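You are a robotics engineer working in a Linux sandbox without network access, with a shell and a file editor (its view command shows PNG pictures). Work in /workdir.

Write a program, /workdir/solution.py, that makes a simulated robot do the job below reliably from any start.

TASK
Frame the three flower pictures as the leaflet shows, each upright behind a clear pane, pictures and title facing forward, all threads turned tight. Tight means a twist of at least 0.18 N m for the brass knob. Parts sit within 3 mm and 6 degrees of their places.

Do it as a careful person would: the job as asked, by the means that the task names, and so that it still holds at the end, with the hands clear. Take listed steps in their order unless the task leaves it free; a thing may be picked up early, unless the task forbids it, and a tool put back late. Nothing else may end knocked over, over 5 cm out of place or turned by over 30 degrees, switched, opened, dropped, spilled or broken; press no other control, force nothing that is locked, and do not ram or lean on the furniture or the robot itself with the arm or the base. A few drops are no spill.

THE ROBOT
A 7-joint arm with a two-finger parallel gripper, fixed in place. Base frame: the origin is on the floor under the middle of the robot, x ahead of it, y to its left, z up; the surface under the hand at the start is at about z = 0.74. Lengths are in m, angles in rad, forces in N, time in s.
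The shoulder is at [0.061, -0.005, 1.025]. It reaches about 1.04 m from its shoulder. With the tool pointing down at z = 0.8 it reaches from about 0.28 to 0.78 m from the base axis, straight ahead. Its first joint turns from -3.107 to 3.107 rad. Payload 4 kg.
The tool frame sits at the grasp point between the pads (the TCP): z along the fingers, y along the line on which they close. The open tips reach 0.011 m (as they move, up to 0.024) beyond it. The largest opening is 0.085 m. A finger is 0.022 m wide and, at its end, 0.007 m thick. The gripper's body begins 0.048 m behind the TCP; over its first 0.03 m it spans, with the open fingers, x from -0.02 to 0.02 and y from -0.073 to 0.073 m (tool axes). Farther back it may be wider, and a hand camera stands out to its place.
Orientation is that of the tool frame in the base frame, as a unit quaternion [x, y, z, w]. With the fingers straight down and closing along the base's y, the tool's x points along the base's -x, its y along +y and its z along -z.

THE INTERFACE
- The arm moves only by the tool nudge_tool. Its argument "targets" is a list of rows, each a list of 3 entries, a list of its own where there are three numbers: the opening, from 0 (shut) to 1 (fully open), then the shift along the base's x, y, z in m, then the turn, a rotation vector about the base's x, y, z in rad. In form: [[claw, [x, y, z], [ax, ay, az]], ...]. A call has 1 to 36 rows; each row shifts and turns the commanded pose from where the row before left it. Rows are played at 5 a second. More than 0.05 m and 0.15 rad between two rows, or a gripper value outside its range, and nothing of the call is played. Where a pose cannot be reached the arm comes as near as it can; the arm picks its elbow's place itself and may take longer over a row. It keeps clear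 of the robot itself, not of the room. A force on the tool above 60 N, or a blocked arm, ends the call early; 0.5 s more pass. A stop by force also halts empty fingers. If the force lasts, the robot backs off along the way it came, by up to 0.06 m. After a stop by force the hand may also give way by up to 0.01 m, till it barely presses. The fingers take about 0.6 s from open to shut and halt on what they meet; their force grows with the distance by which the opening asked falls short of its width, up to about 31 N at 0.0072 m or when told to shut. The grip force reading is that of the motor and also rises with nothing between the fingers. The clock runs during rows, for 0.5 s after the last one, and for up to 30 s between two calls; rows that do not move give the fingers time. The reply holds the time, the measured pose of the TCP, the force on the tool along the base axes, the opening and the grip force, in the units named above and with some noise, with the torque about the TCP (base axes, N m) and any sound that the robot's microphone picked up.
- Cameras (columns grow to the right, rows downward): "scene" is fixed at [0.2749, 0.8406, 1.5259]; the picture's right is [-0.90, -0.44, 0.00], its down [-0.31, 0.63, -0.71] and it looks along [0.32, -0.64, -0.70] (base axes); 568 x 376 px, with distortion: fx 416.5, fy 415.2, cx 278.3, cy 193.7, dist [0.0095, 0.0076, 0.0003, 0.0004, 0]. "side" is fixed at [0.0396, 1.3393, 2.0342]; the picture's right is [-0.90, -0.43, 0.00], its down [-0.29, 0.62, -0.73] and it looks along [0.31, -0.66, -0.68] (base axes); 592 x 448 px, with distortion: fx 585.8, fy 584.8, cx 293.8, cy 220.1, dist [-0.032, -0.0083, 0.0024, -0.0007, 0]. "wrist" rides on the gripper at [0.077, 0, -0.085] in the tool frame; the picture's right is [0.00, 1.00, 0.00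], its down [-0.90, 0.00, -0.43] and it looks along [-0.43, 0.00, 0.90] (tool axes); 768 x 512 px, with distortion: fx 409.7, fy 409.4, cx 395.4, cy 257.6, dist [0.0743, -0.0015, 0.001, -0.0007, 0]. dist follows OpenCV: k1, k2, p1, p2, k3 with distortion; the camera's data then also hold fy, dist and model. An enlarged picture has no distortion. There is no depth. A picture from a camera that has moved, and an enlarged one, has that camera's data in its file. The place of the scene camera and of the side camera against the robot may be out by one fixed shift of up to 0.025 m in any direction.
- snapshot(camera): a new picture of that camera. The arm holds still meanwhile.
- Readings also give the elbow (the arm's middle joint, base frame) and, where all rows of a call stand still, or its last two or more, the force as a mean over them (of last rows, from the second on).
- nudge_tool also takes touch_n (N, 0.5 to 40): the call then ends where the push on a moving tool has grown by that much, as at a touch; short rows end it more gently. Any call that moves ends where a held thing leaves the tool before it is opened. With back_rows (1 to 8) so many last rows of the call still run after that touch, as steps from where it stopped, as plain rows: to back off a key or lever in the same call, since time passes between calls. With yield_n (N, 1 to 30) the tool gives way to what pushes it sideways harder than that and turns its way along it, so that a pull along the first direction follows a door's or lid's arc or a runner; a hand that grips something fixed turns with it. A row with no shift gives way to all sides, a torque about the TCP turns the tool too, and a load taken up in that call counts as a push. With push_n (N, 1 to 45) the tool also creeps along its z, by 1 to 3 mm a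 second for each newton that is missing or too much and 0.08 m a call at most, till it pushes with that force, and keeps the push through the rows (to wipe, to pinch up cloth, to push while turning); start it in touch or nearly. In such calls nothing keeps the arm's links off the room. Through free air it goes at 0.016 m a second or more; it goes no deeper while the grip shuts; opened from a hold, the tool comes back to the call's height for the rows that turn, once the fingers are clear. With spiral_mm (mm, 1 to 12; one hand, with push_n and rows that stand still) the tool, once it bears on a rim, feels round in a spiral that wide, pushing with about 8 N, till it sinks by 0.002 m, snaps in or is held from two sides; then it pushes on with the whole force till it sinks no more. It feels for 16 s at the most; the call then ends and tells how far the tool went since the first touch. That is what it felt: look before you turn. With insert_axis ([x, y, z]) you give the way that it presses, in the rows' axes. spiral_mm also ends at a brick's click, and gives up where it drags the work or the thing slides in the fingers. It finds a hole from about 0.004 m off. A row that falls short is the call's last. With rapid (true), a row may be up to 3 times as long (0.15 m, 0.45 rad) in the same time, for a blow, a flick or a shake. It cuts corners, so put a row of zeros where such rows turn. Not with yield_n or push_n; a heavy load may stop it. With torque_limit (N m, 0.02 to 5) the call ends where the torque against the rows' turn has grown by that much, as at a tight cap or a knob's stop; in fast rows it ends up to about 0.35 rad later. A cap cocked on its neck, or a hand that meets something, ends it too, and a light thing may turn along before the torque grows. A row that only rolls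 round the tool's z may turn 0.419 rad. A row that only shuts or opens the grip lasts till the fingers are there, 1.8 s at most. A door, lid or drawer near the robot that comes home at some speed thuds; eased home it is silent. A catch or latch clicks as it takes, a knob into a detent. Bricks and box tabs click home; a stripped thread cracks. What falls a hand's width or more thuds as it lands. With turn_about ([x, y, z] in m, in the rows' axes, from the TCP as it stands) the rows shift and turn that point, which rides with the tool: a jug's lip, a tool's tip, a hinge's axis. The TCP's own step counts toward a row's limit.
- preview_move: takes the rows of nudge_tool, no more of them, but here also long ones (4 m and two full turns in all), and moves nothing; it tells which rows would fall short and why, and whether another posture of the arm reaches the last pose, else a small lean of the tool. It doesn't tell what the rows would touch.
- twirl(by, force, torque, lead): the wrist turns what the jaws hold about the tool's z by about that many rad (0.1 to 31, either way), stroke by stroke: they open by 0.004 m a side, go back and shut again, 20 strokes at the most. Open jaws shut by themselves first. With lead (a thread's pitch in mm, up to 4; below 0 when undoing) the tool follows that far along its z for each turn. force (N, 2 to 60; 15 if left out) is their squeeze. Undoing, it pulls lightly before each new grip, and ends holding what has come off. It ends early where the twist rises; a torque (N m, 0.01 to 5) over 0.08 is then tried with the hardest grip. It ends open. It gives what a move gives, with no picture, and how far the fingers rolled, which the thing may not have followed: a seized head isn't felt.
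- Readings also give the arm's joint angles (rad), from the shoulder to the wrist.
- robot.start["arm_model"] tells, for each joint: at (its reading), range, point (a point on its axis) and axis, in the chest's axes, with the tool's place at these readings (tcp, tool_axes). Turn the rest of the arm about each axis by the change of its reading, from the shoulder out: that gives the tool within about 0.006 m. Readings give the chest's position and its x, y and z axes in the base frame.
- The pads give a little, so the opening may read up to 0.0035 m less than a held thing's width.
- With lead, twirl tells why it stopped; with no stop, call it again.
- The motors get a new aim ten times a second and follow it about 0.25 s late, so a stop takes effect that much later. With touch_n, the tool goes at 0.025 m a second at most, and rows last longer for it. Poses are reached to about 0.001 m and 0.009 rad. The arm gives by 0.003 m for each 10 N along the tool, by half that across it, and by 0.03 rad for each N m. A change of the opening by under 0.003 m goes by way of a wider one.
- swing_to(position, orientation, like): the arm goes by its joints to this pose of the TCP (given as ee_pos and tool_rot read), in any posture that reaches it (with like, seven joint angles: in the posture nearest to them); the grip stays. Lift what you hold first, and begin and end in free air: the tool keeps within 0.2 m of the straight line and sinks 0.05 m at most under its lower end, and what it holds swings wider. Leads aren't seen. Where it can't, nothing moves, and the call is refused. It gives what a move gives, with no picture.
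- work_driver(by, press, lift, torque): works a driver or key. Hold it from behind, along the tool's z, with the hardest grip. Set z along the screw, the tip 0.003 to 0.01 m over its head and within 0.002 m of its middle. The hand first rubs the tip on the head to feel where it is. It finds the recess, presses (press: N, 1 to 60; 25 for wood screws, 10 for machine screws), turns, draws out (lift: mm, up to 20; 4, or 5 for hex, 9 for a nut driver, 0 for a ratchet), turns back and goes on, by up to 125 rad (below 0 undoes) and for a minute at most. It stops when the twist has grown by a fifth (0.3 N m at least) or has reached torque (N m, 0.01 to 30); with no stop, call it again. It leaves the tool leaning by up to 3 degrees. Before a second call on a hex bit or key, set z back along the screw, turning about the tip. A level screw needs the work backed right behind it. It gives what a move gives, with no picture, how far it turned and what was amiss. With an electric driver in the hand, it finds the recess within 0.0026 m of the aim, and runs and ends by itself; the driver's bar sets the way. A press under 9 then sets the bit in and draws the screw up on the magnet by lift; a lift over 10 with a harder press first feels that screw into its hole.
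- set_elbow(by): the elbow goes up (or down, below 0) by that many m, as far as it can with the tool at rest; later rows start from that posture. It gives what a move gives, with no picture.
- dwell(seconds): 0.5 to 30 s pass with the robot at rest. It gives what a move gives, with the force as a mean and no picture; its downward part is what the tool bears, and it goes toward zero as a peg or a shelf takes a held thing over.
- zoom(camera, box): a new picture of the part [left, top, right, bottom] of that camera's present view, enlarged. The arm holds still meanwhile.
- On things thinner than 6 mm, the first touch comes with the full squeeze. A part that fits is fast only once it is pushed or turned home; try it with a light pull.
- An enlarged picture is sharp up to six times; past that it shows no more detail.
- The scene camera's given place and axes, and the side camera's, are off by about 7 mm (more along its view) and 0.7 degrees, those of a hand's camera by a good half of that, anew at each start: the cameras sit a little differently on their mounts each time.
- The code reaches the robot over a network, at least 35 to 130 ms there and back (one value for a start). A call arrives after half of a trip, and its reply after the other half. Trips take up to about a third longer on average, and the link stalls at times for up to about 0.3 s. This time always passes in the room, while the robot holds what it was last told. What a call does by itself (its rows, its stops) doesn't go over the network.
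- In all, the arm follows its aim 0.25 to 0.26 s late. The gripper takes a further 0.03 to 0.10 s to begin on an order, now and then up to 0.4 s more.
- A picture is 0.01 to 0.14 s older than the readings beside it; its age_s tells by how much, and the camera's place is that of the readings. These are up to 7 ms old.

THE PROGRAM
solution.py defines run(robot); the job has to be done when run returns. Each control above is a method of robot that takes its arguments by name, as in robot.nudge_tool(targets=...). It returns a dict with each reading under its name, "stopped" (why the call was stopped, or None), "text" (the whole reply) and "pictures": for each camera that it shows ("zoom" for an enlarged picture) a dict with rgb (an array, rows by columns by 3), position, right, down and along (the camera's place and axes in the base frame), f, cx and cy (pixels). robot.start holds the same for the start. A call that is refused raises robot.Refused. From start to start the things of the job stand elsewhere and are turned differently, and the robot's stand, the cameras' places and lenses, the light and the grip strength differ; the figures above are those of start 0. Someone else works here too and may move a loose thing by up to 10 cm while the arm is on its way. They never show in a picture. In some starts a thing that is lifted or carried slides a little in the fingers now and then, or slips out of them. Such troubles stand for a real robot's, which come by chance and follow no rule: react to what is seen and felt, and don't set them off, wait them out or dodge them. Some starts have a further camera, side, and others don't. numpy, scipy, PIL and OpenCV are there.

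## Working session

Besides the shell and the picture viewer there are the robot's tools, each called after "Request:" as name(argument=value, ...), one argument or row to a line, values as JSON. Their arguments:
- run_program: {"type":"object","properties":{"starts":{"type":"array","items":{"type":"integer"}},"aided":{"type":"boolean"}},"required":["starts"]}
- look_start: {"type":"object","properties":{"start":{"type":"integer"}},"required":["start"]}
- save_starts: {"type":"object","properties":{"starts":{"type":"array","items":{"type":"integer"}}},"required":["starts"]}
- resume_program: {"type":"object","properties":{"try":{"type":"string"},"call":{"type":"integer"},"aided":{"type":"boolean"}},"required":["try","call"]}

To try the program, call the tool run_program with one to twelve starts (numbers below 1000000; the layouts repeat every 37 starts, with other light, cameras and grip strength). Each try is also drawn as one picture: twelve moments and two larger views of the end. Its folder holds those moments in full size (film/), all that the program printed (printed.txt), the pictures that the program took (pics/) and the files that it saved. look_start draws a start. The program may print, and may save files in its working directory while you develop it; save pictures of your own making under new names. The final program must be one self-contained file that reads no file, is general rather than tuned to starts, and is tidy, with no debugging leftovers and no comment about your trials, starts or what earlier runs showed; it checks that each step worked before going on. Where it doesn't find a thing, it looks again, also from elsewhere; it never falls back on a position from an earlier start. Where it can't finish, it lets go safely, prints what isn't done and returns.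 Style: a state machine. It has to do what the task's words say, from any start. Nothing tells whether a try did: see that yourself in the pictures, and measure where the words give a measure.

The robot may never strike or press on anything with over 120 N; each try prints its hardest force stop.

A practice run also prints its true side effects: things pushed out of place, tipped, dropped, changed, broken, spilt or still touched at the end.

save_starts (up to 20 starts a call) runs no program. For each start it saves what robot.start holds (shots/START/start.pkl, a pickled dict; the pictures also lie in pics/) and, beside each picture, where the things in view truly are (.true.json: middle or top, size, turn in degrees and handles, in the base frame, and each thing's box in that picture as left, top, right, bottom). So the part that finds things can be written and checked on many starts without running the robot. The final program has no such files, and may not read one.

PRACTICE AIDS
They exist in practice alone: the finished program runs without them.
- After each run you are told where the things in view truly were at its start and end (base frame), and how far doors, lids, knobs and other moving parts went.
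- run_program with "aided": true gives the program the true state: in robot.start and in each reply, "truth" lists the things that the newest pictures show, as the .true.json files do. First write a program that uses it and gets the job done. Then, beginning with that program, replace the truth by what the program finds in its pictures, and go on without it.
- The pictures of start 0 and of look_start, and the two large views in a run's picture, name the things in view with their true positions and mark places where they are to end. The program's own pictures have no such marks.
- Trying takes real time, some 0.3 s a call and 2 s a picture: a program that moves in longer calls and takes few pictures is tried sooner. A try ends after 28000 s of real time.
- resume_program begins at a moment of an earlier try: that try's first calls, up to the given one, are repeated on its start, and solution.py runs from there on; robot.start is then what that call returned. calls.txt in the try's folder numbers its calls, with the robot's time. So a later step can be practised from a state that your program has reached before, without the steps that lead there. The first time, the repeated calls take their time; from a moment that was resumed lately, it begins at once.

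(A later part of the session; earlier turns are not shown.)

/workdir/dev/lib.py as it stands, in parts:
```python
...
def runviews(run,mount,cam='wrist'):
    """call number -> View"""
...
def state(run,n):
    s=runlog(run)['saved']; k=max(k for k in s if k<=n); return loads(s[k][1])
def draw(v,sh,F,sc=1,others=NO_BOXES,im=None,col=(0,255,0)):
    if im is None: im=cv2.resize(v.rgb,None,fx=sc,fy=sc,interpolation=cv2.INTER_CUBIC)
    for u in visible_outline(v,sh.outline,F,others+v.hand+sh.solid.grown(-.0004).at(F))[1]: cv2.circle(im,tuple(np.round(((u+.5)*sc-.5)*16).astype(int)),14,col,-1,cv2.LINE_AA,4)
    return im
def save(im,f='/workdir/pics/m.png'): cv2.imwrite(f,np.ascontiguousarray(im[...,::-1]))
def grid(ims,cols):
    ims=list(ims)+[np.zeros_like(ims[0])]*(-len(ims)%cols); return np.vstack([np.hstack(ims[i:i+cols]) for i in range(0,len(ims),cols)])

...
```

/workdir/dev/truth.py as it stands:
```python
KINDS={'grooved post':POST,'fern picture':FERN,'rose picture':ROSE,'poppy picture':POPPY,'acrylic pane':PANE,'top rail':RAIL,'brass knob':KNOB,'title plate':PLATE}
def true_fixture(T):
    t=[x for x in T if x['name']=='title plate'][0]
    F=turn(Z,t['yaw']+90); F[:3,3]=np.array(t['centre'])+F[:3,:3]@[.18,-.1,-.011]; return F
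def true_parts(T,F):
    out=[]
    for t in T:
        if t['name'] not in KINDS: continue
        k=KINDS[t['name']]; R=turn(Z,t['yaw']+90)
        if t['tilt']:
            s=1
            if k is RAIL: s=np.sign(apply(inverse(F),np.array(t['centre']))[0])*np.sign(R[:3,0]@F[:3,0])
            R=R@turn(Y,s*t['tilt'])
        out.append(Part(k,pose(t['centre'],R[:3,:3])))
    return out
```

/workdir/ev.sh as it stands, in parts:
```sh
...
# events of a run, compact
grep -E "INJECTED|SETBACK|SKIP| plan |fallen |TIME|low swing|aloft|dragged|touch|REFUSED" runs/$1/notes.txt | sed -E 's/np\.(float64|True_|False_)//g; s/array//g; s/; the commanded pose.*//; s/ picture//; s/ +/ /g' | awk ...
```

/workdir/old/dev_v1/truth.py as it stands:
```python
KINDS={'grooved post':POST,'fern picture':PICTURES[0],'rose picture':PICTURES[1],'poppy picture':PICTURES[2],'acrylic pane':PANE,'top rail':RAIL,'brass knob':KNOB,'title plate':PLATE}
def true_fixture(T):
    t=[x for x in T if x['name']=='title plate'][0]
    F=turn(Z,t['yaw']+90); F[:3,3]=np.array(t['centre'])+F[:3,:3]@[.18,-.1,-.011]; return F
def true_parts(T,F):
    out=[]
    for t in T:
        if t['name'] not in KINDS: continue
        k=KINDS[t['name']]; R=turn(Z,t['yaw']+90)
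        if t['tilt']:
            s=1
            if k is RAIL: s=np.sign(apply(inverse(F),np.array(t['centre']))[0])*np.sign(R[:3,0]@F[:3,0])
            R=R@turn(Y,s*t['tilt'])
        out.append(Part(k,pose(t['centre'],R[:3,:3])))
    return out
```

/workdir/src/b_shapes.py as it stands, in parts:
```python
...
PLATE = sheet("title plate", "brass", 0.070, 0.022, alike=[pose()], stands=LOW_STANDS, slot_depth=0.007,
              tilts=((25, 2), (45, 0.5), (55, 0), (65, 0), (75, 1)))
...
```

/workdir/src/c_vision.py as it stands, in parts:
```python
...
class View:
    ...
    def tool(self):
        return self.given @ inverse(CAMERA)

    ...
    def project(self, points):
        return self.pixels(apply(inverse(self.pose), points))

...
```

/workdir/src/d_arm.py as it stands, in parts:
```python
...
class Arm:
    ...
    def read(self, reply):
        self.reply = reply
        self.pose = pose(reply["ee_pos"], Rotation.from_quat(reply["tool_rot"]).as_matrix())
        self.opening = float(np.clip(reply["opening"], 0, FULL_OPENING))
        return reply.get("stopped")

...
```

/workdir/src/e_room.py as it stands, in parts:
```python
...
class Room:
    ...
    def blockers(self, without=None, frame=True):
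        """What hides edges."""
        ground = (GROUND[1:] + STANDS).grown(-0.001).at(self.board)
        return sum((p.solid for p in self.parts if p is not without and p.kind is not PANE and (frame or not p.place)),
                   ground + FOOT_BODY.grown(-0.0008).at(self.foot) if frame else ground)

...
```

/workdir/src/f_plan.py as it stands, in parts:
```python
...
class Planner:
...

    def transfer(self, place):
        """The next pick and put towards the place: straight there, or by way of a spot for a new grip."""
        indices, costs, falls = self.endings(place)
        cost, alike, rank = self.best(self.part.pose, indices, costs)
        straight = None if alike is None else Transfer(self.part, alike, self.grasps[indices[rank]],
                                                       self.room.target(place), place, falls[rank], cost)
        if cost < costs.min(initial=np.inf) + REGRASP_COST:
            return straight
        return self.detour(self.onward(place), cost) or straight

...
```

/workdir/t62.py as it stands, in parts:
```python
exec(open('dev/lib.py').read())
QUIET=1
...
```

Request:
run_program(
  starts=[16,19,20,21,22,23,24,25],
  aided=false,
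)

```text
start 16: the program ran to its end; ended at 1533 s after 791 calls; force stops 0; side effects: none; picture: runs/024_start16/film.png
truly, at the start (base frame, m): grooved post middle [0.412, 0.07, 0.766], turned -90.0 degrees; grooved post middle [0.412, 0.015, 0.766], turned -90.0 degrees; grooved post middle [0.412, -0.04, 0.766], turned -90.0 degrees; grooved post middle [0.412, -0.095, 0.766], turned -90.0 degrees; fern picture middle [0.495, 0.615, 0.808], turned -90.0 degrees; acrylic pane middle [0.525, -0.015, 0.808], turned -90.0 degrees; rose picture middle [0.385, 0.545, 0.808], turned -90.0 degrees; acrylic pane middle [0.58, -0.015, 0.808], turned -90.0 degrees; poppy picture middle [0.605, 0.535, 0.808], turned -90.0 degrees; acrylic pane middle [0.635, -0.015, 0.808], turned -90.0 degrees; top rail middle [0.685, 0.301, 0.755], turned -89.0 degrees; title plate middle [0.385, 0.375, 0.763], turned -90.0 degrees; brass knob middle [0.481, 0.32, 0.767], turned -158.0 degrees; brass knob middle [0.39, 0.301, 0.767], turned 32.0 degrees; framing board middle [0.505, 0.275, 0.753], turned -90.0 degrees; frame foot middle [0.557, 0.275, 0.831], turned -90.0 degrees
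truly, at the end (base frame, m): grooved post middle [0.568, 0.42, 0.829], turned -91.0 degrees; grooved post middle [0.565, 0.228, 0.829], turned -91.0 degrees; grooved post middle [0.566, 0.323, 0.829], turned -92.0 degrees; grooved post middle [0.565, 0.131, 0.829], turned 90.0 degrees; fern picture middle [0.573, 0.371, 0.828], turned -91.0 degrees; acrylic pane middle [0.56, 0.371, 0.828], turned -91.0 degrees; rose picture middle [0.572, 0.275, 0.828], turned -90.0 degrees; acrylic pane middle [0.559, 0.276, 0.828], turned -90.0 degrees; poppy picture middle [0.572, 0.179, 0.828], turned -90.0 degrees; acrylic pane middle [0.558, 0.18, 0.828], turned -90.0 degrees; top rail middle [0.566, 0.274, 0.893], turned 89.0 degrees; title plate middle [0.528, 0.276, 0.783], turned -90.0 degrees; brass knob middle [0.567, 0.419, 0.915], turned -146.0 degrees; brass knob middle [0.565, 0.131, 0.915], turned 154.0 degrees; frame foot middle [0.558, 0.275, 0.831], turned -90.0 degrees; framing board middle [0.505, 0.275, 0.753], turned -90.0 degrees
The frame is built.

start 19: the program ran to its end; ended at 1257 s after 693 calls; force stops 0; side effects: none; picture: runs/024_start19/film.png
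truly, at the start (base frame, m): grooved post middle [0.412, 0.12, 0.766], turned -90.0 degrees; grooved post middle [0.412, 0.065, 0.766], turned -90.0 degrees; grooved post middle [0.412, 0.01, 0.766], turned -90.0 degrees; grooved post middle [0.412, -0.045, 0.766], turned -90.0 degrees; fern picture middle [0.495, 0.665, 0.808], turned -90.0 degrees; acrylic pane middle [0.525, 0.035, 0.808], turned -90.0 degrees; rose picture middle [0.385, 0.595, 0.808], turned -90.0 degrees; acrylic pane middle [0.58, 0.035, 0.808], turned -90.0 degrees; poppy picture middle [0.605, 0.585, 0.808], turned -90.0 degrees; acrylic pane middle [0.635, 0.035, 0.808], turned -90.0 degrees; top rail middle [0.316, 0.468, 0.747], turned -89.0 degrees; title plate middle [0.385, 0.425, 0.763], turned -90.0 degrees; brass knob middle [0.653, 0.257, 0.767], turned -30.0 degrees; brass knob middle [0.408, 0.199, 0.767], turned -53.0 degrees; framing board middle [0.505, 0.325, 0.753], turned -90.0 degrees
truly, at the end (base frame, m): grooved post middle [0.565, 0.373, 0.829], turned -89.0 degrees; grooved post middle [0.565, 0.277, 0.829], turned -90.0 degrees; grooved post middle [0.565, 0.181, 0.829], turned -91.0 degrees; grooved post middle [0.565, 0.469, 0.829], turned -89.0 degrees; fern picture middle [0.572, 0.422, 0.828], turned -90.0 degrees; acrylic pane middle [0.558, 0.326, 0.828], turned -90.0 degrees; rose picture middle [0.572, 0.325, 0.828], turned -90.0 degrees; acrylic pane middle [0.558, 0.421, 0.828], turned -90.0 degrees; poppy picture middle [0.572, 0.229, 0.828], turned -90.0 degrees; acrylic pane middle [0.558, 0.229, 0.828], turned -90.0 degrees; top rail middle [0.564, 0.326, 0.893], turned 90.0 degrees; title plate middle [0.527, 0.325, 0.783], turned -90.0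 degrees; brass knob middle [0.565, 0.181, 0.915], turned 71.0 degrees; brass knob middle [0.565, 0.469, 0.915], turned -100.0 degrees; frame foot middle [0.557, 0.325, 0.831], turned -90.0 degrees; framing board middle [0.505, 0.325, 0.753], turned -90.0 degrees
The frame is built.

start 20: the program ran to its end; ended at 363 s after 192 calls; force stops 0; side effects: none; picture: runs/024_start20/film.png
truly, at the start (base frame, m): grooved post middle [0.412, 0.12, 0.766], turned -90.0 degrees; grooved post middle [0.412, 0.065, 0.766], turned -90.0 degrees; grooved post middle [0.412, 0.01, 0.766], turned -90.0 degrees; grooved post middle [0.412, -0.045, 0.766], turned -90.0 degrees; fern picture middle [0.495, 0.665, 0.808], turned -90.0 degrees; acrylic pane middle [0.525, 0.035, 0.808], turned -90.0 degrees; rose picture middle [0.385, 0.595, 0.808], turned -90.0 degrees; acrylic pane middle [0.58, 0.035, 0.808], turned -90.0 degrees; poppy picture middle [0.605, 0.585, 0.808], turned -90.0 degrees; acrylic pane middle [0.635, 0.035, 0.808], turned -90.0 degrees; top rail middle [0.46, 0.325, 0.759], turned -90.0 degrees; title plate middle [0.385, 0.425, 0.763], turned -90.0 degrees; brass knob middle [0.317, 0.381, 0.755], turned 55.0 degrees; brass knob middle [0.572, 0.125, 0.767], turned -149.0 degrees; framing board middle [0.505, 0.325, 0.753], turned -90.0 degrees; frame foot middle [0.557, 0.325, 0.831], turned -90.0 degrees
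truly, at the end (base frame, m): grooved post middle [0.565, 0.373, 0.829], turned -90.0 degrees; grooved post middle [0.407, 0.139, 0.763], turned 144.0 degrees; grooved post middle [0.389, 0.248, 0.809], turned 0.0 degrees; grooved post middle [0.565, 0.47, 0.829], turned -90.0 degrees; fern picture middle [0.495, 0.665, 0.808], turned -90.0 degrees; acrylic pane middle [0.525, 0.035, 0.808], turned -90.0 degrees; rose picture middle [0.385, 0.595, 0.808], turned -90.0 degrees; acrylic pane middle [0.58, 0.035, 0.808], turned -90.0 degrees; poppy picture middle [0.605, 0.585, 0.808], turned -90.0 degrees; acrylic pane middle [0.635, 0.035, 0.808], turned -90.0 degrees; top rail middle [0.46, 0.325, 0.759], turned -90.0 degrees; title plate middle [0.385, 0.425, 0.763], turned -90.0 degrees; brass knob middle [0.317, 0.381, 0.755], turned 55.0 degrees; brass knob middle [0.572, 0.125, 0.767], turned -149.0 degrees; framing board middle [0.505, 0.325, 0.753], turned -90.0 degrees; frame foot middle [0.557, 0.325, 0.831], turned -90.0 degrees
Stopped: there is no room for the post. Not done: post, post, fern picture, rose picture, poppy picture, pane, pane, pane, top rail, knob, knob, title plate

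start 21: the program ran to its end; ended at 1419 s after 756 calls; force stops 0; side effects: none; picture: runs/024_start21/film.png
truly, at the start (base frame, m): grooved post middle [0.512, 0.07, 0.766], turned -90.0 degrees; grooved post middle [0.512, 0.015, 0.766], turned -90.0 degrees; grooved post middle [0.512, -0.04, 0.766], turned -90.0 degrees; grooved post middle [0.512, -0.095, 0.766], turned -90.0 degrees; fern picture middle [0.595, 0.615, 0.808], turned -90.0 degrees; acrylic pane middle [0.625, -0.015, 0.808], turned -90.0 degrees; rose picture middle [0.485, 0.545, 0.808], turned -90.0 degrees; acrylic pane middle [0.68, -0.015, 0.808], turned -90.0 degrees; poppy picture middle [0.705, 0.535, 0.808], turned -90.0 degrees; acrylic pane middle [0.735, -0.015, 0.808], turned -90.0 degrees; top rail middle [0.56, 0.275, 0.759], turned -90.0 degrees; title plate middle [0.485, 0.375, 0.763], turned -90.0 degrees; brass knob middle [0.517, 0.113, 0.767], turned -3.0 degrees; brass knob middle [0.41, -0.065, 0.755], turned -39.0 degrees
truly, at the end (base frame, m): grooved post middle [0.665, 0.323, 0.829], turned -91.0 degrees; grooved post middle [0.665, 0.228, 0.829], turned -91.0 degrees; grooved post middle [0.665, 0.132, 0.829], turned -91.0 degrees; grooved post middle [0.665, 0.42, 0.829], turned -90.0 degrees; fern picture middle [0.672, 0.372, 0.828], turned -90.0 degrees; acrylic pane middle [0.658, 0.276, 0.828], turned -90.0 degrees; rose picture middle [0.672, 0.276, 0.828], turned -90.0 degrees; acrylic pane middle [0.658, 0.372, 0.828], turned -90.0 degrees; poppy picture middle [0.672, 0.179, 0.828], turned -90.0 degrees; acrylic pane middle [0.659, 0.18, 0.828], turned -90.0 degrees; top rail middle [0.665, 0.275, 0.893],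 turned -90.0 degrees; title plate middle [0.627, 0.276, 0.783], turned -90.0 degrees; brass knob middle [0.665, 0.419, 0.915], turned -51.0 degrees; brass knob middle [0.665, 0.131, 0.915], turned -86.0 degrees; frame foot middle [0.657, 0.275, 0.831], turned -90.0 degrees; framing board middle [0.605, 0.275, 0.753], turned -90.0 degrees
The frame is built.

start 22: the program ran to its end; ended at 1229 s after 689 calls; force stops 0; side effects: none; picture: runs/024_start22/film.png
truly, at the start (base frame, m): grooved post middle [0.462, 0.02, 0.766], turned -90.0 degrees; grooved post middle [0.462, -0.035, 0.766], turned -90.0 degrees; grooved post middle [0.462, -0.09, 0.766], turned -90.0 degrees; grooved post middle [0.462, -0.145, 0.766], turned -90.0 degrees; fern picture middle [0.545, 0.565, 0.808], turned -90.0 degrees; acrylic pane middle [0.575, -0.065, 0.808], turned -90.0 degrees; rose picture middle [0.435, 0.495, 0.808], turned -90.0 degrees; acrylic pane middle [0.63, -0.065, 0.808], turned -90.0 degrees; poppy picture middle [0.655, 0.485, 0.808], turned -90.0 degrees; acrylic pane middle [0.685, -0.065, 0.808], turned -90.0 degrees; top rail middle [0.51, 0.225, 0.759], turned -90.0 degrees; title plate middle [0.435, 0.325, 0.763], turned -90.0 degrees; brass knob middle [0.709, 0.259, 0.767], turned -44.0 degrees; brass knob middle [0.683, 0.063, 0.767], turned 67.0 degrees; framing board middle [0.555, 0.225, 0.753], turned -90.0 degrees; frame foot middle [0.607, 0.225, 0.831], turned -90.0 degrees
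truly, at the end (base frame, m): grooved post middle [0.615, 0.369, 0.829], turned -89.0 degrees; grooved post middle [0.615, 0.273, 0.829], turned -89.0 degrees; grooved post middle [0.614, 0.081, 0.829], turned 90.0 degrees; grooved post middle [0.615, 0.177, 0.829], turned -90.0 degrees; fern picture middle [0.622, 0.322, 0.828], turned -90.0 degrees; acrylic pane middle [0.608, 0.322, 0.828], turned -90.0 degrees; rose picture middle [0.621, 0.226, 0.828], turned -90.0 degrees; acrylic pane middle [0.608, 0.225, 0.828], turned -90.0 degrees; poppy picture middle [0.621, 0.129, 0.828], turned -90.0 degrees; acrylic pane middle [0.608, 0.13, 0.828], turned -90.0 degrees; top rail middle [0.615, 0.225, 0.893], turned -90.0 degrees; title plate middle [0.577, 0.224, 0.783], turned -90.0 degrees; brass knob middle [0.615, 0.369, 0.915], turned -65.0 degrees; brass knob middle [0.615, 0.081, 0.915], turned 15.0 degrees; frame foot middle [0.607, 0.225, 0.831], turned -90.0 degrees; framing board middle [0.555, 0.225, 0.753], turned -90.0 degrees
The frame is built.

start 23: the program ran to its end; ended at 1181 s after 643 calls; force stops 0; side effects: none; picture: runs/024_start23/film.png
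truly, at the start (base frame, m): grooved post middle [0.362, 0.02, 0.766], turned -90.0 degrees; grooved post middle [0.362, -0.035, 0.766], turned -90.0 degrees; grooved post middle [0.362, -0.09, 0.766], turned -90.0 degrees; grooved post middle [0.362, -0.145, 0.766], turned -90.0 degrees; fern picture middle [0.445, 0.565, 0.808], turned -90.0 degrees; acrylic pane middle [0.475, -0.065, 0.808], turned -90.0 degrees; rose picture middle [0.335, 0.495, 0.808], turned -90.0 degrees; acrylic pane middle [0.53, -0.065, 0.808], turned -90.0 degrees; poppy picture middle [0.555, 0.485, 0.808], turned -90.0 degrees; acrylic pane middle [0.585, -0.065, 0.808], turned -90.0 degrees; top rail middle [0.41, 0.225, 0.759], turned -90.0 degrees; title plate middle [0.335, 0.325, 0.763], turned -90.0 degrees; brass knob middle [0.274, 0.184, 0.755], turned 5.0 degrees; brass knob middle [0.271, 0.3, 0.755], turned 122.0 degrees; frame foot middle [0.507, 0.225, 0.831], turned -90.0 degrees; framing board middle [0.455, 0.225, 0.753], turned -90.0 degrees
truly, at the end (base frame, m): grooved post middle [0.515, 0.369, 0.829], turned -91.0 degrees; grooved post middle [0.515, 0.176, 0.829], turned 88.0 degrees; grooved post middle [0.514, 0.081, 0.829], turned 90.0 degrees; grooved post middle [0.515, 0.272, 0.829], turned -90.0 degrees; fern picture middle [0.521, 0.321, 0.828], turned -90.0 degrees; acrylic pane middle [0.508, 0.128, 0.828], turned -90.0 degrees; rose picture middle [0.522, 0.224, 0.828], turned -90.0 degrees; acrylic pane middle [0.508, 0.321, 0.828], turned -90.0 degrees; poppy picture middle [0.521, 0.128, 0.828], turned -90.0 degrees; acrylic pane middle [0.508, 0.224, 0.828], turned -90.0 degrees; top rail middle [0.515, 0.226, 0.893], turned -90.0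 degrees; title plate middle [0.446, 0.225, 0.753], turned -88.0 degrees; brass knob middle [0.515, 0.081, 0.915], turned -129.0 degrees; brass knob middle [0.515, 0.369, 0.915], turned 69.0 degrees; frame foot middle [0.507, 0.225, 0.831], turned -90.0 degrees; framing board middle [0.455, 0.225, 0.753], turned -90.0 degrees
The frame is built.

start 24: the program ran to its end; ended at 1175 s after 628 calls; force stops 0; side effects: none; picture: runs/024_start24/film.png
truly, at the start (base frame, m): grooved post middle [0.362, 0.02, 0.766], turned -90.0 degrees; grooved post middle [0.362, -0.035, 0.766], turned -90.0 degrees; grooved post middle [0.362, -0.09, 0.766], turned -90.0 degrees; grooved post middle [0.362, -0.145, 0.766], turned -90.0 degrees; fern picture middle [0.445, 0.565, 0.808], turned -90.0 degrees; acrylic pane middle [0.475, -0.065, 0.808], turned -90.0 degrees; rose picture middle [0.335, 0.495, 0.808], turned -90.0 degrees; acrylic pane middle [0.53, -0.065, 0.808], turned -90.0 degrees; poppy picture middle [0.555, 0.485, 0.808], turned -90.0 degrees; acrylic pane middle [0.585, -0.065, 0.808], turned -90.0 degrees; top rail middle [0.41, 0.225, 0.759], turned -90.0 degrees; title plate middle [0.335, 0.325, 0.763], turned -90.0 degrees; brass knob middle [0.293, 0.488, 0.767], turned -119.0 degrees; brass knob middle [0.343, 0.073, 0.767], turned 100.0 degrees; frame foot middle [0.507, 0.225, 0.831], turned -90.0 degrees; framing board middle [0.455, 0.225, 0.753], turned -90.0 degrees
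truly, at the end (base frame, m): grooved post middle [0.515, 0.369, 0.829], turned -88.0 degrees; grooved post middle [0.515, 0.274, 0.829], turned -89.0 degrees; grooved post middle [0.516, 0.177, 0.829], turned 89.0 degrees; grooved post middle [0.517, 0.081, 0.829], turned 92.0 degrees; fern picture middle [0.522, 0.322, 0.828], turned -90.0 degrees; acrylic pane middle [0.508, 0.321, 0.828], turned -90.0 degrees; rose picture middle [0.522, 0.225, 0.828], turned -90.0 degrees; acrylic pane middle [0.509, 0.225, 0.828], turned -90.0 degrees; poppy picture middle [0.523, 0.129, 0.828], turned -90.0 degrees; acrylic pane middle [0.51, 0.128, 0.828], turned -90.0 degrees; top rail middle [0.516, 0.225, 0.893], turned -89.0 degrees; title plate middle [0.478, 0.225, 0.783], turned -90.0 degrees; brass knob middle [0.515, 0.369, 0.915], turned 104.0 degrees; brass knob middle [0.517, 0.081, 0.915], turned 54.0 degrees; frame foot middle [0.508, 0.225, 0.831], turned -90.0 degrees; framing board middle [0.455, 0.225, 0.753], turned -90.0 degrees
The frame is built.

start 25: the program ran to its end; ended at 1359 s after 748 calls; force stops 0; side effects: none; picture: runs/024_start25/film.png
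truly, at the start (base frame, m): grooved post middle [0.462, 0.12, 0.766], turned -90.0 degrees; grooved post middle [0.462, 0.065, 0.766], turned -90.0 degrees; grooved post middle [0.462, 0.01, 0.766], turned -90.0 degrees; grooved post middle [0.462, -0.045, 0.766], turned -90.0 degrees; fern picture middle [0.545, 0.665, 0.808], turned -90.0 degrees; acrylic pane middle [0.575, 0.035, 0.808], turned -90.0 degrees; rose picture middle [0.435, 0.595, 0.808], turned -90.0 degrees; acrylic pane middle [0.63, 0.035, 0.808], turned -90.0 degrees; poppy picture middle [0.655, 0.585, 0.808], turned -90.0 degrees; acrylic pane middle [0.685, 0.035, 0.808], turned -90.0 degrees; top rail middle [0.51, 0.325, 0.759], turned -90.0 degrees; title plate middle [0.435, 0.425, 0.763], turned -90.0 degrees; brass knob middle [0.386, 0.183, 0.767], turned 65.0 degrees; brass knob middle [0.393, 0.28, 0.767], turned -180.0 degrees; frame foot middle [0.607, 0.325, 0.831], turned -90.0 degrees; framing board middle [0.555, 0.325, 0.753], turned -90.0 degrees
truly, at the end (base frame, m): grooved post middle [0.616, 0.47, 0.829], turned -91.0 degrees; grooved post middle [0.615, 0.278, 0.829], turned -90.0 degrees; grooved post middle [0.615, 0.181, 0.829], turned -90.0 degrees; grooved post middle [0.615, 0.374, 0.829], turned -89.0 degrees; fern picture middle [0.622, 0.422, 0.828], turned -91.0 degrees; acrylic pane middle [0.608, 0.326, 0.828], turned -90.0 degrees; rose picture middle [0.621, 0.326, 0.828], turned -90.0 degrees; acrylic pane middle [0.609, 0.423, 0.828], turned -90.0 degrees; poppy picture middle [0.621, 0.229, 0.828], turned -90.0 degrees; acrylic pane middle [0.608, 0.229, 0.828], turned -90.0 degrees; top rail middle [0.615, 0.325, 0.893], turned -90.0 degrees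; title plate middle [0.577, 0.326, 0.783], turned -91.0 degrees; brass knob middle [0.616, 0.47, 0.915], turned 77.0 degrees; brass knob middle [0.614, 0.182, 0.915], turned 130.0 degrees; frame foot middle [0.607, 0.326, 0.831], turned -90.0 degrees; framing board middle [0.555, 0.325, 0.753], turned -90.0 degrees
The frame is built.
```

```bash
cd /workdir; tail -32 runs/024_start23/notes.txt | cut -c1-220; echo; tail -42 runs/024_start20/notes.txt | cut -c1-220
```

```text
#603 t1125    back [0.227 0.356 0.453] [ 0.326  0.356 -0.747] -0.442
#608 t1130    firm [0.32 0.3  0.29] 0.303 [ 0.161 -0.156 -1.248] [-0.4, -2.1, 2.9] [-0.09, -0.06, 0.29] 0.026
#613 t1135 put 0.860 [-0.0 -0.4 -0.2 | 0 -0 0] foot 0.769 [0.0 -0.9 0.0 | -0 -0 -0] 0.001
#613 t1135 == choose real 1886 cpu 105 mem 217
#613 t1135 plan title plate [-0.18   0.1    0.011] to [-0.038 -0.     0.031] tilt 35 cost 2.182 fall 0.000 0.016
#616 t1142 seen 0.966 [0.3 -0.1 0.0 | -0 0 0]
#620 t1148 at grasp False [0.6 -1.8 0.1 | 3 0 4] [0.4, -0.7, -0.5]
#622 t1150 gripped 0.070 30.800 [1.0 -1.3 0.1 | 2 0 6] [-0.1, -0.2, -0.1]
#623 t1152 == carry real 1899 cpu 106 mem 217
#626 t1157 held 1 0.598 end [-0.3 0.0 -0.3 | 0 9 0] 0.070
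#628 t1158 held 2 0.553 end [0.0 0.0 -0.4 | 0 -0 0] 0.070
#628 t1158 held? 0.923 [-2.6 -0.0 -4.4 | 0 98 1]
#631 t1164 over [ 0.3 -0.8 11.6] [ 3.  4. -0.] [-0.5, 0.3, 0.5] [0.0, 0.04, -0.04]
#632 t1165 over [-0.5  0.4  9.3] [ 3.  7. -0.] [0.3, 0.9, 0.7] [0.02, 0.0, -0.04]
#633 t1167 lower -0.003 True [1.1 0.4 1.7] [-2. -4.  0.] [0.3, -1.4, 0.5] [0.03, 0.01, -0.01]
#636 t1170 put 0.604 [-0.1 0.0 -0.8 | 0 -0 3] foot 0.822 [-0.5 0.1 -0.0 | -0 -0 -4] 0.001
#636 t1170 == choose real 1918 cpu 109 mem 217
#636 t1170 == inspect real 1918 cpu 109 mem 217
#642 t1181 inspect title plate 0.455 [-0.4 -0.1 1.4 | 0 -0 -3]
#642 t1181 inspect poppy picture 0.924
#642 t1181 inspect fern picture 0.705
#642 t1181 inspect top rail 0.942 [-0.5 0.7 -0.2 | 0 -3 -0]
#642 t1181 inspect post 0.837 [-0.6 -0.3 0.0 | -0 0 -13]
#642 t1181 inspect post 0.892 [-0.0 -0.1 -0.8 | -2 3 -5]
#642 t1181 inspect post 0.599 [0.7 0.8 0.3 | 1 -1 -26]
#642 t1181 inspect post 0.947 [-0.7 0.5 0.3 | 0 0 -14]
#642 t1181 inspect knob 0.806 [-0.7 -0.3 -0.9 | 0 -0 -0]
#642 t1181 inspect rose picture 0.944
#642 t1181 inspect pane 1.000 [-0.4 0.0 0.2 | 0 2 -1]
#642 t1181 inspect pane 1.000 [-0.3 -0.0 0.2 | 0 1 2]
#642 t1181 inspect pane 1.000 [-0.4 0.0 0.1 | -0 2 -0]
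#642 t1181 inspect knob 0.818 [-0.1 0.2 -0.8 | -0 -0 -0]

#159 t316 == park real 531 cpu 87 mem 217
#160 t318 SETBACK in park there is no room for the post
#161 t318 == recover real 535 cpu 87 mem 217
#161 t318 == park real 535 cpu 87 mem 217
#162 t319 SETBACK in park there is no room for the post
#163 t319 == recover real 538 cpu 87 mem 217
#163 t319 == park real 538 cpu 87 mem 217
#164 t321 SETBACK in park there is no room for the post
#165 t321 == recover real 542 cpu 87 mem 217
#165 t321 == park real 542 cpu 87 mem 217
#166 t322 SETBACK in park there is no room for the post
#167 t322 == recover real 545 cpu 88 mem 217
#167 t322 == park real 545 cpu 88 mem 217
#168 t324 SETBACK in park there is no room for the post
#169 t324 == recover real 548 cpu 88 mem 217
#169 t324 == park real 548 cpu 88 mem 217
#170 t325 SETBACK in park there is no room for the post
#171 t325 == recover real 552 cpu 88 mem 217
#171 t325 == park real 552 cpu 88 mem 217
#172 t327 SETBACK in park there is no room for the post
#173 t327 == recover real 555 cpu 89 mem 217
#173 t327 == park real 555 cpu 89 mem 217
#174 t328 SETBACK in park there is no room for the post
#175 t328 == recover real 559 cpu 89 mem 217
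#175 t328 == park real 559 cpu 89 mem 217
#176 t330 SETBACK in park there is no room for the post
#177 t330 == recover real 562 cpu 90 mem 217
#177 t330 == park real 562 cpu 90 mem 217
#178 t332 SETBACK in park there is no room for the post
#179 t332 == recover real 566 cpu 90 mem 217
#179 t332 == park real 566 cpu 90 mem 217
#180 t333 SETBACK in park there is no room for the post
#181 t333 == recover real 570 cpu 90 mem 217
#181 t333 == park real 570 cpu 90 mem 217
#182 t335 SETBACK in park there is no room for the post
#183 t335 == recover real 574 cpu 91 mem 217
#183 t335 == park real 574 cpu 91 mem 217
#184 t336 SETBACK in park there is no room for the post
#185 t336 == recover real 578 cpu 91 mem 217
#185 t336 == park real 578 cpu 91 mem 217
#186 t338 SETBACK in park there is no room for the post
#187 t338 == give_up real 581 cpu 92 mem 217
```

```bash
cd /workdir && for r in runs/024_*; do echo "== $r"; grep -E "SETBACK|DRAG|aloft|low swing" $r/notes.txt | sed -E 's/; the commanded pose.*//' | cut -c1-130; done
```

```text
== runs/024_start16
#36 t112 plan DRAG top rail [0.12  0.026 0.002] [-0.03  0.   -0.  ] [ 0.342  0.    -0.94 ]
#50 t147 plan DRAG top rail [0.12  0.027 0.003] [-0.03  0.   -0.  ] [ 0.342  0.    -0.94 ]
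#77 t229 aloft
#127 t335 low swing False 13 [ 1.379  1.187  0.     2.025 -2.163 -1.531 -0.059] [ 0.731  0.337  0.208  2.258 -0.269  0.035 -0.745]
#176 t446 low swing False 12 [ 1.381  1.178  0.     2.028 -2.164 -1.527 -0.054] [ 1.094  0.443  0.524  2.154 -0.37   0.08  -0.792]
#317 t696 SETBACK in verify the poppy picture is not where it was put
#427 t901 SETBACK in approach the knob is not where it was
== runs/024_start19
#37 t120 plan DRAG top rail [-0.249  0.144 -0.005] [-0.01  -0.003 -0.   ] [ 0.  0. -1.]
#92 t247 low swing True 9 [ 1.101  0.902  0.     1.957 -1.186 -1.19   0.271] [ 1.112  0.902  0.016  1.957 -1.19  -1.178  0.269]
#138 t328 SETBACK in grasp the fingers missed the post
#184 t418 low swing True 6 [-0.199  0.641  0.     1.503  2.114 -1.446 -0.98 ] [-0.194  0.642  0.012  1.504  2.107 -1.452 -0.972]
== runs/024_start20
#97 t232 SETBACK in carry the arm was stopped in row 15: the held thing left the tool
#119 t277 low swing False 9 [-0.257  1.262  0.     2.042  1.839 -1.617  0.157] [-0.529  0.176 -0.48   2.176  0.024  0.241  0.864]
#124 t286 SETBACK in align the post has slid too far in the fingers
#126 t290 SETBACK in park there is no room for the post
#128 t291 SETBACK in park there is no room for the post
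#130 t293 SETBACK in park there is no room for the post
#132 t295 SETBACK in park there is no room for the post
#134 t296 SETBACK in park there is no room for the post
#136 t298 SETBACK in park there is no room for the post
#138 t300 SETBACK in park there is no room for the post
#140 t301 SETBACK in park there is no room for the post
#142 t303 SETBACK in park there is no room for the post
#144 t305 SETBACK in park there is no room for the post
#146 t306 SETBACK in park there is no room for the post
#148 t308 SETBACK in park there is no room for the post
#150 t309 SETBACK in park there is no room for the post
#152 t311 SETBACK in park there is no room for the post
#154 t313 SETBACK in park there is no room for the post
#156 t314 SETBACK in park there is no room for the post
#158 t316 SETBACK in park there is no room for the post
#160 t318 SETBACK in park there is no room for the post
#162 t319 SETBACK in park there is no room for the post
#164 t321 SETBACK in park there is no room for the post
#166 t322 SETBACK in park there is no room for the post
#168 t324 SETBACK in park there is no room for the post
#170 t325 SETBACK in park there is no room for the post
#172 t327 SETBACK in park there is no room for the post
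#174 t328 SETBACK in park there is no room for the post
#176 t330 SETBACK in park there is no room for the post
#178 t332 SETBACK in park there is no room for the post
#180 t333 SETBACK in park there is no room for the post
#182 t335 SETBACK in park there is no room for the post
#184 t336 SETBACK in park there is no room for the post
#186 t338 SETBACK in park there is no room for the post
== runs/024_start21
#66 t178 low swing True 10 [ 0.968  0.781  0.     1.619 -1.291 -0.974  0.737] [ 0.97   0.78   0.005  1.62  -1.292 -0.969  0.731]
#152 t313 SETBACK in try_again the post does not go in
#163 t325 SETBACK in verify the post is not where it was put
#219 t477 SETBACK in approach the post is not where it was
#241 t515 low swing False 11 [-0.304  1.126  0.     1.76   1.888 -1.56  -0.245] [-0.574  0.361 -0.592  1.89   0.499  0.307  0.241]
#655 t1233 SETBACK in verify the title plate is not where it was put
#695 t1325 SETBACK in align the title plate has slid too far in the fingers
== runs/024_start22
#55 t167 low swing True 9 [ 0.994  0.762  0.     1.883 -1.175 -1.069  0.473] [ 1.004  0.763  0.016  1.885 -1.173 -1.061  0.464]
#128 t306 SETBACK in grasp the fingers missed the post
#224 t478 SETBACK in approach the poppy picture is not where it was
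== runs/024_start23
#80 t225 low swing False 10 [ 1.098  0.861  0.     2.323 -1.088 -1.325 -0.038] [ 1.312  0.36   1.045  2.03   0.279  0.326 -0.614]
== runs/024_start24
#49 t144 low swing True 9 [ 1.211  0.622  0.     2.026 -1.374 -1.175  0.501] [ 1.208  0.62   0.002  2.028 -1.37  -1.171  0.499]
#81 t207 low swing True 10 [ 1.116  0.758  0.     2.337 -1.123 -1.378  0.043] [ 1.134  0.756  0.028  2.337 -1.122 -1.358  0.042]
#365 t718 low swing True 8 [-0.108  0.629  0.     1.78  -1.066  1.196  2.345] [-0.113  0.628 -0.002  1.782 -1.065  1.197  2.344]
#591 t1123 SETBACK in align the title plate has slid too far in the fingers
== runs/024_start25
#130 t304 low swing True 10 [ 1.505  1.242  0.     1.513 -1.508 -1.547  0.386] [ 1.506  1.241  0.007  1.517 -1.508 -1.541  0.384]
#171 t374 SETBACK in grasp the fern picture slipped out of the fingers
#647 t1139 SETBACK in carry the arm was stopped in row 9: the held thing left the tool
#691 t1243 SETBACK in align the arm was stopped in row 1: the held thing left the tool
```

```bash
cd /workdir && for s in 21 24 25 16 19 22; do echo "== $s"; n=$(grep -n "plan title" runs/024_start$s/notes.txt | head -1 | cut -d: -f1); tail -n +$n runs/024_start$s/notes.txt | grep -vE "== |inspect [^t]|fronts|standing|not found" | sed -E 's/; the commanded pose.*//; s/array//g; s/  +/ /g; s/ t[0-9]+ / /; s/ foot .*//' | cut -c1-135; done
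```

```text
== 21
#627 plan title plate [-0.18 0.1 0.011] to [-0.038 -0. 0.031] tilt 60 cost 0.900 fall 0.000 0.016
#630 seen 0.877 [-0.5 -0.3 -0.0 | 0 -0 -0]
#634 at grasp False [0.8 0.0 -0.4 | -4 -5 -2] [0.1, -0.3, -1.3]
#636 gripped 0.070 42.400 [0.3 0.2 -0.5 | 2 -6 -5] [-0.3, -0.8, -0.3]
#640 held 1 0.773 end [0.6 0.0 1.7 | -0 -12 0] 0.070
#642 over [ 0.8 0.8 11.7] [ 2. -2. -4.] [-0.2, 0.0, -1.5] [-0.03, 0.01, 0.01]
#643 over [-0.2 -0.3 9.7] [ 2. -2. -4.] [-0.2, -0.2, 0.5] [0.02, -0.01, 0.0]
#644 lower -0.003 True [-1.4 -0.5 4.5] [ 2. -2. -4.] [-0.1, 0.1, -0.6] [0.0, 0.03, 0.01]
#646 held 1 0.758 end [0.5 0.0 1.8 | -0 -11 0] 0.070
#648 held 2 0.729 end [0.6 0.0 1.0 | 0 -15 0] 0.070
#648 held? 0.862 [3.8 -0.0 -7.6 | 0 -10 -1]
#651 over [ 0.5 0.1 11.6] [-2. 4. -3.] [-0.3, 0.5, -0.6] [0.0, 0.0, 0.01]
#652 lower -0.003 False [ 0.2 -0.6 -1.6] [-2. 2. -6.] [0.4, 0.4, 1.8] [-0.06, -0.02, 0.02]
#655 put 0.453 [-0.0 -0.2 -1.1 | -0 -0 -1]
#655 SETBACK in verify the title plate is not where it was put
#662 check
#678 placed? title plate 0.640 [0.8 0.2 -1.2 | 0 1 -2]
#678 fallen title plate [(1, 1.05, 1, ([-0.028, -0. , 0.028]), ([-0.99, -0.01, -0.13])), (1, 1.01, 1, ([-0.037, 0.001, 0.035]), ([-0.22
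#678 plan title plate [-0.028 -0. 0.028] to [-0.167 -0.087 0.001] tilt 120 cost 9.376 fall 0.000 0.006
#681 seen 0.873 [-0.4 -0.2 0.0 | 0 -0 2]
#685 at grasp False [1.0 0.3 -0.1 | -2 6 -2] [-1.2, -0.3, 0.5]
#686 pressed [-0.6 -0.7 4.5 | -1 6 -4] [-0.2, 0.9, 0.3]
#688 gripped 0.070 42.100 [-0.3 -1.1 3.3 | -2 8 -2] [-1.2, 0.1, 2.6]
#693 held 1 0.583 end [-0.0 -0.0 -1.4 | 0 1 -0] 0.070
#695 held 2 0.583 end [-0.0 -0.0 -1.4 | 0 1 -0] 0.070
#695 held? 0.803 [-3.7 0.0 1.0 | 0 79 0]
#695 SETBACK in align the title plate has slid too far in the fingers
#701 held 1 0.794 end [0.1 0.0 -0.1 | 0 -1 0] 0.070
#703 over [0. 0. 6.3] [-3. 1. 6.] [0.0, 0.5, -0.4] [0.0, -0.04, 0.0]
#704 lower 0.009 False [0.7 0.2 8.3] [-4. 1. 4.] [0.0, 0.1, -0.3] [0.04, 0.01, -0.02]
#707 put 0.930 [0.2 0.6 -0.5 | -1 0 2]
#707 plan title plate [-0.182 -0.102 0.001] to [-0.167 -0.087 0.001] tilt 90 cost 8.659 fall 0.000 0.006
#710 seen 0.925 [-0.1 0.7 -0.0 | -0 -0 5]
#714 at grasp False [-0.2 -0.3 1.0 | 2 -0 -2] [0.8, 0.6, -0.7]
#715 pressed [-0.3 0.2 3.7 | 2 -0 -2] [-1.5, -0.5, 1.5]
#717 gripped 0.070 42.700 [0.3 -0.7 1.5 | -1 -4 -2] [-0.7, 0.1, 6.5]
#722 held 1 0.985 end [0.1 -0.0 0.5 | 0 -1 -0] 0.070
#724 over [-0.2 0.6 4.5] [ 5. -5. -3.] [0.3, -0.3, -0.1] [0.01, -0.01, -0.01]
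#725 lower -0.003 True [ 0.3 -0.3 0.2] [ 5. -2. -4.] [0.4, -0.6, 0.8] [-0.02, 0.03, 0.04]
#728 put 0.963 [0.3 -0.6 0.1 | 1 -1 -6]
#728 plan title plate [-0.167 -0.087 0.001] to [-0.038 -0. 0.031] tilt 50 cost 4.549 fall 0.000 0.006
#731 seen 1.000 [0.4 0.7 -0.1 | 0 0 2]
#735 at grasp False [-0.5 0.2 -1.4 | 2 1 0] [-0.3, 0.0, 0.2]
#736 pressed [0.1 0.6 3.9 | 1 -0 1] [-1.1, -0.4, 1.7]
#738 gripped 0.070 42.100 [0.1 0.2 1.8 | -2 4 -3] [-1.5, 2.1, 5.0]
#743 held 1 0.840 end [0.2 -0.0 -0.6 | 0 -5 -0] 0.070
#745 over [ 0.6 0.3 12.3] [-6. -2. -3.] [0.1, 0.0, -0.1] [-0.02, -0.02, 0.0]
#746 lower -0.003 True [-0.4 0.4 0.6] [-3. -6. 0.] [0.5, 0.5, 1.0] [0.0, -0.01, 0.01]
#749 put 0.946 [-0.1 0.3 -0.4 | 0 0 -1]
#755 inspect top rail 0.971 [0.8 -0.0 -0.7 | 1 -2 -2]
#755 inspect title plate 0.851 [-0.3 0.4 0.4 | 0 -0 -6]
== 24
#574 plan title plate [-0.18 0.1 0.011] to [-0.037 -0. 0.031] tilt 35 cost 2.203 fall 0.000 0.016
#579 seen 0.854 [0.5 0.4 0.0 | 0 0 -0]
#583 at grasp False [-0.2 0.2 -0.8 | 1 -3 8] [-0.5, -0.2, -0.3]
#585 gripped 0.070 33.400 [-0.1 -0.2 -1.3 | -1 1 -4] [0.4, 1.6, 2.8]
#589 held 1 0.689 end [-0.2 -0.0 -0.6 | -0 15 0] 0.070
#591 held 2 0.698 end [-0.3 -0.0 -0.6 | 0 14 0] 0.070
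#591 held? 0.975 [-1.0 0.0 5.2 | -0 72 -1]
#591 SETBACK in align the title plate has slid too far in the fingers
#596 held 1 1.000 end [0.1 0.0 -0.1 | -0 2 0] 0.070
#598 over [ 0.2 0.2 12.8] [ 4. 3. -0.] [0.4, 1.0, -1.1] [-0.02, 0.0, -0.01]
#599 lower 0.002 True [ 0.1 -0.1 5.2] [ 3. 3. -3.] [-0.4, -0.2, -0.5] [-0.02, -0.01, -0.04]
#602 put 0.860 [0.2 -0.1 -0.4 | 0 -0 -5]
#602 plan title plate [-0.18 0.1 0.011] to [-0.037 -0. 0.031] tilt 35 cost 3.403 fall 0.000 0.016
#605 seen 0.920 [0.1 -0.4 -0.0 | 0 -0 -0]
#609 at grasp False [0.2 0.3 0.1 | 2 3 1] [0.6, 0.0, 0.6]
#611 gripped 0.070 33.000 [-0.1 -0.7 -0.5 | 4 3 -0] [0.6, -1.1, 2.1]
#615 held 1 0.823 end [-0.4 0.0 -0.3 | -0 12 -1] 0.070
#617 over [-0.1 -1.1 10.7] [-3. -0. 1.] [-0.2, 0.0, -1.8] [-0.01, -0.01, -0.02]
#618 over [-0.3 0.1 9.8] [-1. -0. 1.] [0.3, 0.2, -0.8] [-0.02, 0.0, -0.01]
#619 lower -0.003 True [0. 0.7 0.2] [-0. -0. -1.] [-1.2, -0.9, 0.7] [0.0, 0.03, 0.02]
#622 put 0.717 [0.0 0.7 -0.2 | 0 -0 -3]
#628 inspect title plate 0.499 [0.1 0.2 -0.3 | -0 0 -0]
#628 inspect top rail 0.886 [-0.2 -0.8 0.0 | -1 -3 -0]
== 25
#635 plan title plate [-0.18 0.101 0.011] to [-0.038 0. 0.031] tilt 60 cost 0.900 fall 0.000 0.016
#638 seen 0.979 [-0.5 -0.5 -0.0 | -0 -0 0]
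#642 at grasp False [-0.8 1.0 -0.2 | -1 3 0] [-0.3, 0.6, -1.0]
#644 gripped 0.070 36.200 [-0.8 0.8 -0.6 | -1 3 0] [0.2, 0.2, -0.4]
#647 SETBACK in carry the arm was stopped in row 9: the held thing left the tool
#668 placed? title plate 0.400 [-0.6 -0.0 0.9 | 0 -1 -4]
#668 fallen title plate [(1, 1.14, 1, ([-0.158, 0.091, 0.011]), ([0., 0., 1.])), (1, 0.76, 0, ([-0.037, 0.006, 0.036]), ([ 0.37, 0. , -
#668 plan title plate [-0.158 0.091 0.011] to [-0.038 0. 0.031] tilt 45 cost 1.400 fall 0.000 0.016
#673 seen 0.874 [-0.2 -0.3 -0.0 | -0 -0 1]
#677 at grasp False [-0.2 0.4 -0.6 | -5 0 4] [0.5, -1.0, 0.0]
#679 gripped 0.070 35.700 [0.0 0.3 -0.8 | -5 0 4] [0.7, 0.6, 0.7]
#683 held 1 1.000 end [0.0 0.0 0.0 | -0 3 2] 0.070
#685 over [ 0.5 0.2 10.6] [1. 4. 6.] [0.4, -0.5, -1.3] [-0.02, -0.04, -0.01]
#686 lower -0.003 True [0.3 0. 5.6] [-1. 6. 5.] [-0.3, -0.2, 0.5] [-0.05, -0.03, -0.02]
#688 held 1 1.000 end [0.0 0.0 0.0 | -0 3 2] 0.070
#690 held 2 0.830 end [0.1 -0.0 1.1 | -0 10 0] 0.059
#690 held? 0.955 [-2.0 -0.0 -12.8 | 0 -74 0]
#691 SETBACK in align the arm was stopped in row 1: the held thing left the tool
#700 check
#719 placed? title plate 0.480 [-0.7 0.0 0.4 | -0 -1 -5]
#719 fallen title plate [(1, 1.12, 1, ([-0.046, 0.009, 0.031]), ([-0.01, -0. , 1. ])), (1, 1.12, 1, ([-0.046, 0.009, 0.031]), ([-0.01, 
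#719 plan title plate [-0.046 0.009 0.031] to [-0.038 0.001 0.031] tilt 75 cost 1.900 fall 0.000 0.016
#722 seen 0.878 [-0.3 -0.4 -0.1 | 0 -1 -1]
#726 at grasp False [1.0 0.5 -0.2 | 0 -5 -2] [-0.4, -1.0, -0.1]
#728 gripped 0.070 36.000 [1.1 0.5 -0.4 | -1 -3 -1] [-0.8, 0.0, -0.3]
#732 held 1 0.941 end [0.3 -0.0 -0.4 | 0 -10 -1] 0.070
#734 over [ 0.5 0.7 10.6] [-1. 0. -2.] [0.2, -0.4, 0.0] [-0.02, -0.02, -0.01]
#735 over [ 0.5 0.8 10.7] [-1. 0. -2.] [-0.2, 0.0, -1.2] [0.01, 0.01, -0.03]
#736 over [-0.3 -0.8 8.2] [-2. 0. -0.] [-0.1, -0.2, -0.9] [0.01, 0.03, -0.01]
#737 lower -0.003 True [-0.2 -0.3 0.4] [-2. 0. -0.] [-0.5, 0.2, 1.1] [-0.06, -0.01, -0.01]
#740 put 0.868 [0.0 -0.4 -1.8 | -0 0 -1]
#748 inspect top rail 0.954 [0.3 -0.3 -0.5 | -1 -5 -4]
#748 inspect title plate 1.000 [0.1 0.1 0.5 | 0 0 -6]
== 16
#762 plan title plate [-0.18 0.1 0.011] to [-0.036 0. 0.031] tilt 55 cost 0.900 fall 0.000 0.016
#766 seen 0.845 [0.3 0.1 0.0 | 0 0 -0]
#770 at grasp False [-0.8 0.7 1.1 | -1 3 2] [0.1, 1.0, 0.4]
#772 gripped 0.070 25.800 [-0.2 0.8 0.1 | -3 5 1] [-0.5, -0.2, 3.2]
#776 held 1 0.775 end [0.0 0.0 0.8 | 0 5 -1] 0.070
#778 over [-0.4 0.6 11.3] [-3. 2. 2.] [0.2, 0.1, -0.1] [0.01, -0.01, -0.02]
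#779 lower -0.003 True [-0.4 -0.2 0.1] [-2. 2. 3.] [0.4, 0.2, -0.1] [0.03, 0.01, -0.01]
#782 put 0.648 [-0.1 0.0 0.2 | -1 -0 6]
#788 inspect title plate 0.789 [0.0 0.3 -0.4 | -0 0 1]
#788 inspect top rail 0.626 [-0.6 -0.2 0.4 | -0 0 -4]
== 19
#664 plan title plate [-0.18 0.101 0.011] to [-0.038 0. 0.031] tilt 60 cost 0.900 fall 0.000 0.016
#668 other? 0.509 1.000 [1.0 -0.1 -0.0 | 0 70 -0]
#668 seen 1.000 [0.1 -0.5 -0.1 | 0 70 -0]
#672 at grasp False [0.2 -0.6 0.9 | -2 2 2] [0.2, -0.6, 0.0]
#674 gripped 0.070 20.300 [0.0 -0.7 0.4 | 6 4 -0] [0.3, 0.4, 0.2]
#678 held 1 0.609 end [-0.2 -0.0 -0.8 | -0 4 1] 0.070
#680 held 2 0.389 end [-0.2 -0.0 -1.0 | -0 2 1] 0.070
#680 held? 0.934 [2.0 0.0 -0.6 | -0 -93 1]
#683 over [ 0.7 -0.4 11.1] [-1. -2. 1.] [0.2, 0.1, -0.1] [0.02, -0.04, 0.0]
#684 lower -0.003 True [ 0.1 -0. -0.8] [-2. -5. -1.] [0.8, 0.3, 0.7] [-0.02, 0.0, -0.03]
#687 put 0.953 [0.2 0.3 0.6 | -0 0 3]
#693 inspect title plate 0.985 [0.1 0.3 1.0 | 0 0 1]
#693 inspect top rail 0.866 [-0.4 0.7 0.4 | 1 -3 -2]
== 22
#662 plan title plate [-0.18 0.1 0.011] to [-0.038 0. 0.031] tilt 55 cost 1.142 fall 0.000 0.016
#667 seen 0.959 [-0.2 0.3 -0.0 | -0 -0 0]
#671 at grasp False [0.3 1.3 1.1 | -3 -1 1] [-0.9, -0.4, 0.5]
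#673 gripped 0.070 30.900 [0.3 1.0 0.5 | -3 -1 1] [-0.2, 0.5, 0.0]
#677 held 1 0.886 end [0.2 0.0 1.6 | 0 5 -1] 0.070
#679 over [-0.3 -0.5 11.2] [ 1. -6. -2.] [0.5, 0.4, -0.9] [0.01, 0.05, 0.0]
#680 lower -0.003 True [-0.6 -0.7 -0. ] [ 1. -6. -2.] [0.1, 0.4, 0.0] [-0.03, 0.0, -0.01]
#683 put 0.693 [0.1 -0.6 0.0 | 0 0 -4]
#689 inspect title plate 0.672 [-0.1 -0.6 -0.5 | -0 -0 -1]
#689 inspect top rail 0.927 [0.7 -0.5 -0.3 | 0 -3 -3]
```

```bash
cd /workdir && cat > t63.py <<'E'
exec(open('dev/lib.py').read())
QUIET=1
ims=[]
for run,ns in (('024_start23',(626,636)),('024_start24',(589,615)),('024_start21',(640,655)),('024_start19',(678,687)),('024_start25',(683,688))):
    for n in ns:
        S=state(run,n-1); V=runviews(run,S['arm'].mount); v=V[n]; r=S['room']; t=S['transfer']
        w=v.tool@S['held'] if S['held'] is not None else t.target
        u=v.project(w[:3,3][None])[0]; sc=2
        im=draw(v,PLATE,w,sc,r.blockers(t.part))
        x0,y0=np.clip(u[0]-150,0,768-300).astype(int)*sc,np.clip(u[1]-65,0,512-130).astype(int)*sc
        im=im[y0:y0+130*sc,x0:x0+300*sc].copy(); cv2.putText(im,f'{run[9:]} #{n}',(4,18),0,.6,(255,0,0),2); ims.append(im)
save(grid(ims,2))
E
python t63.py
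```

```text
(no output)
```

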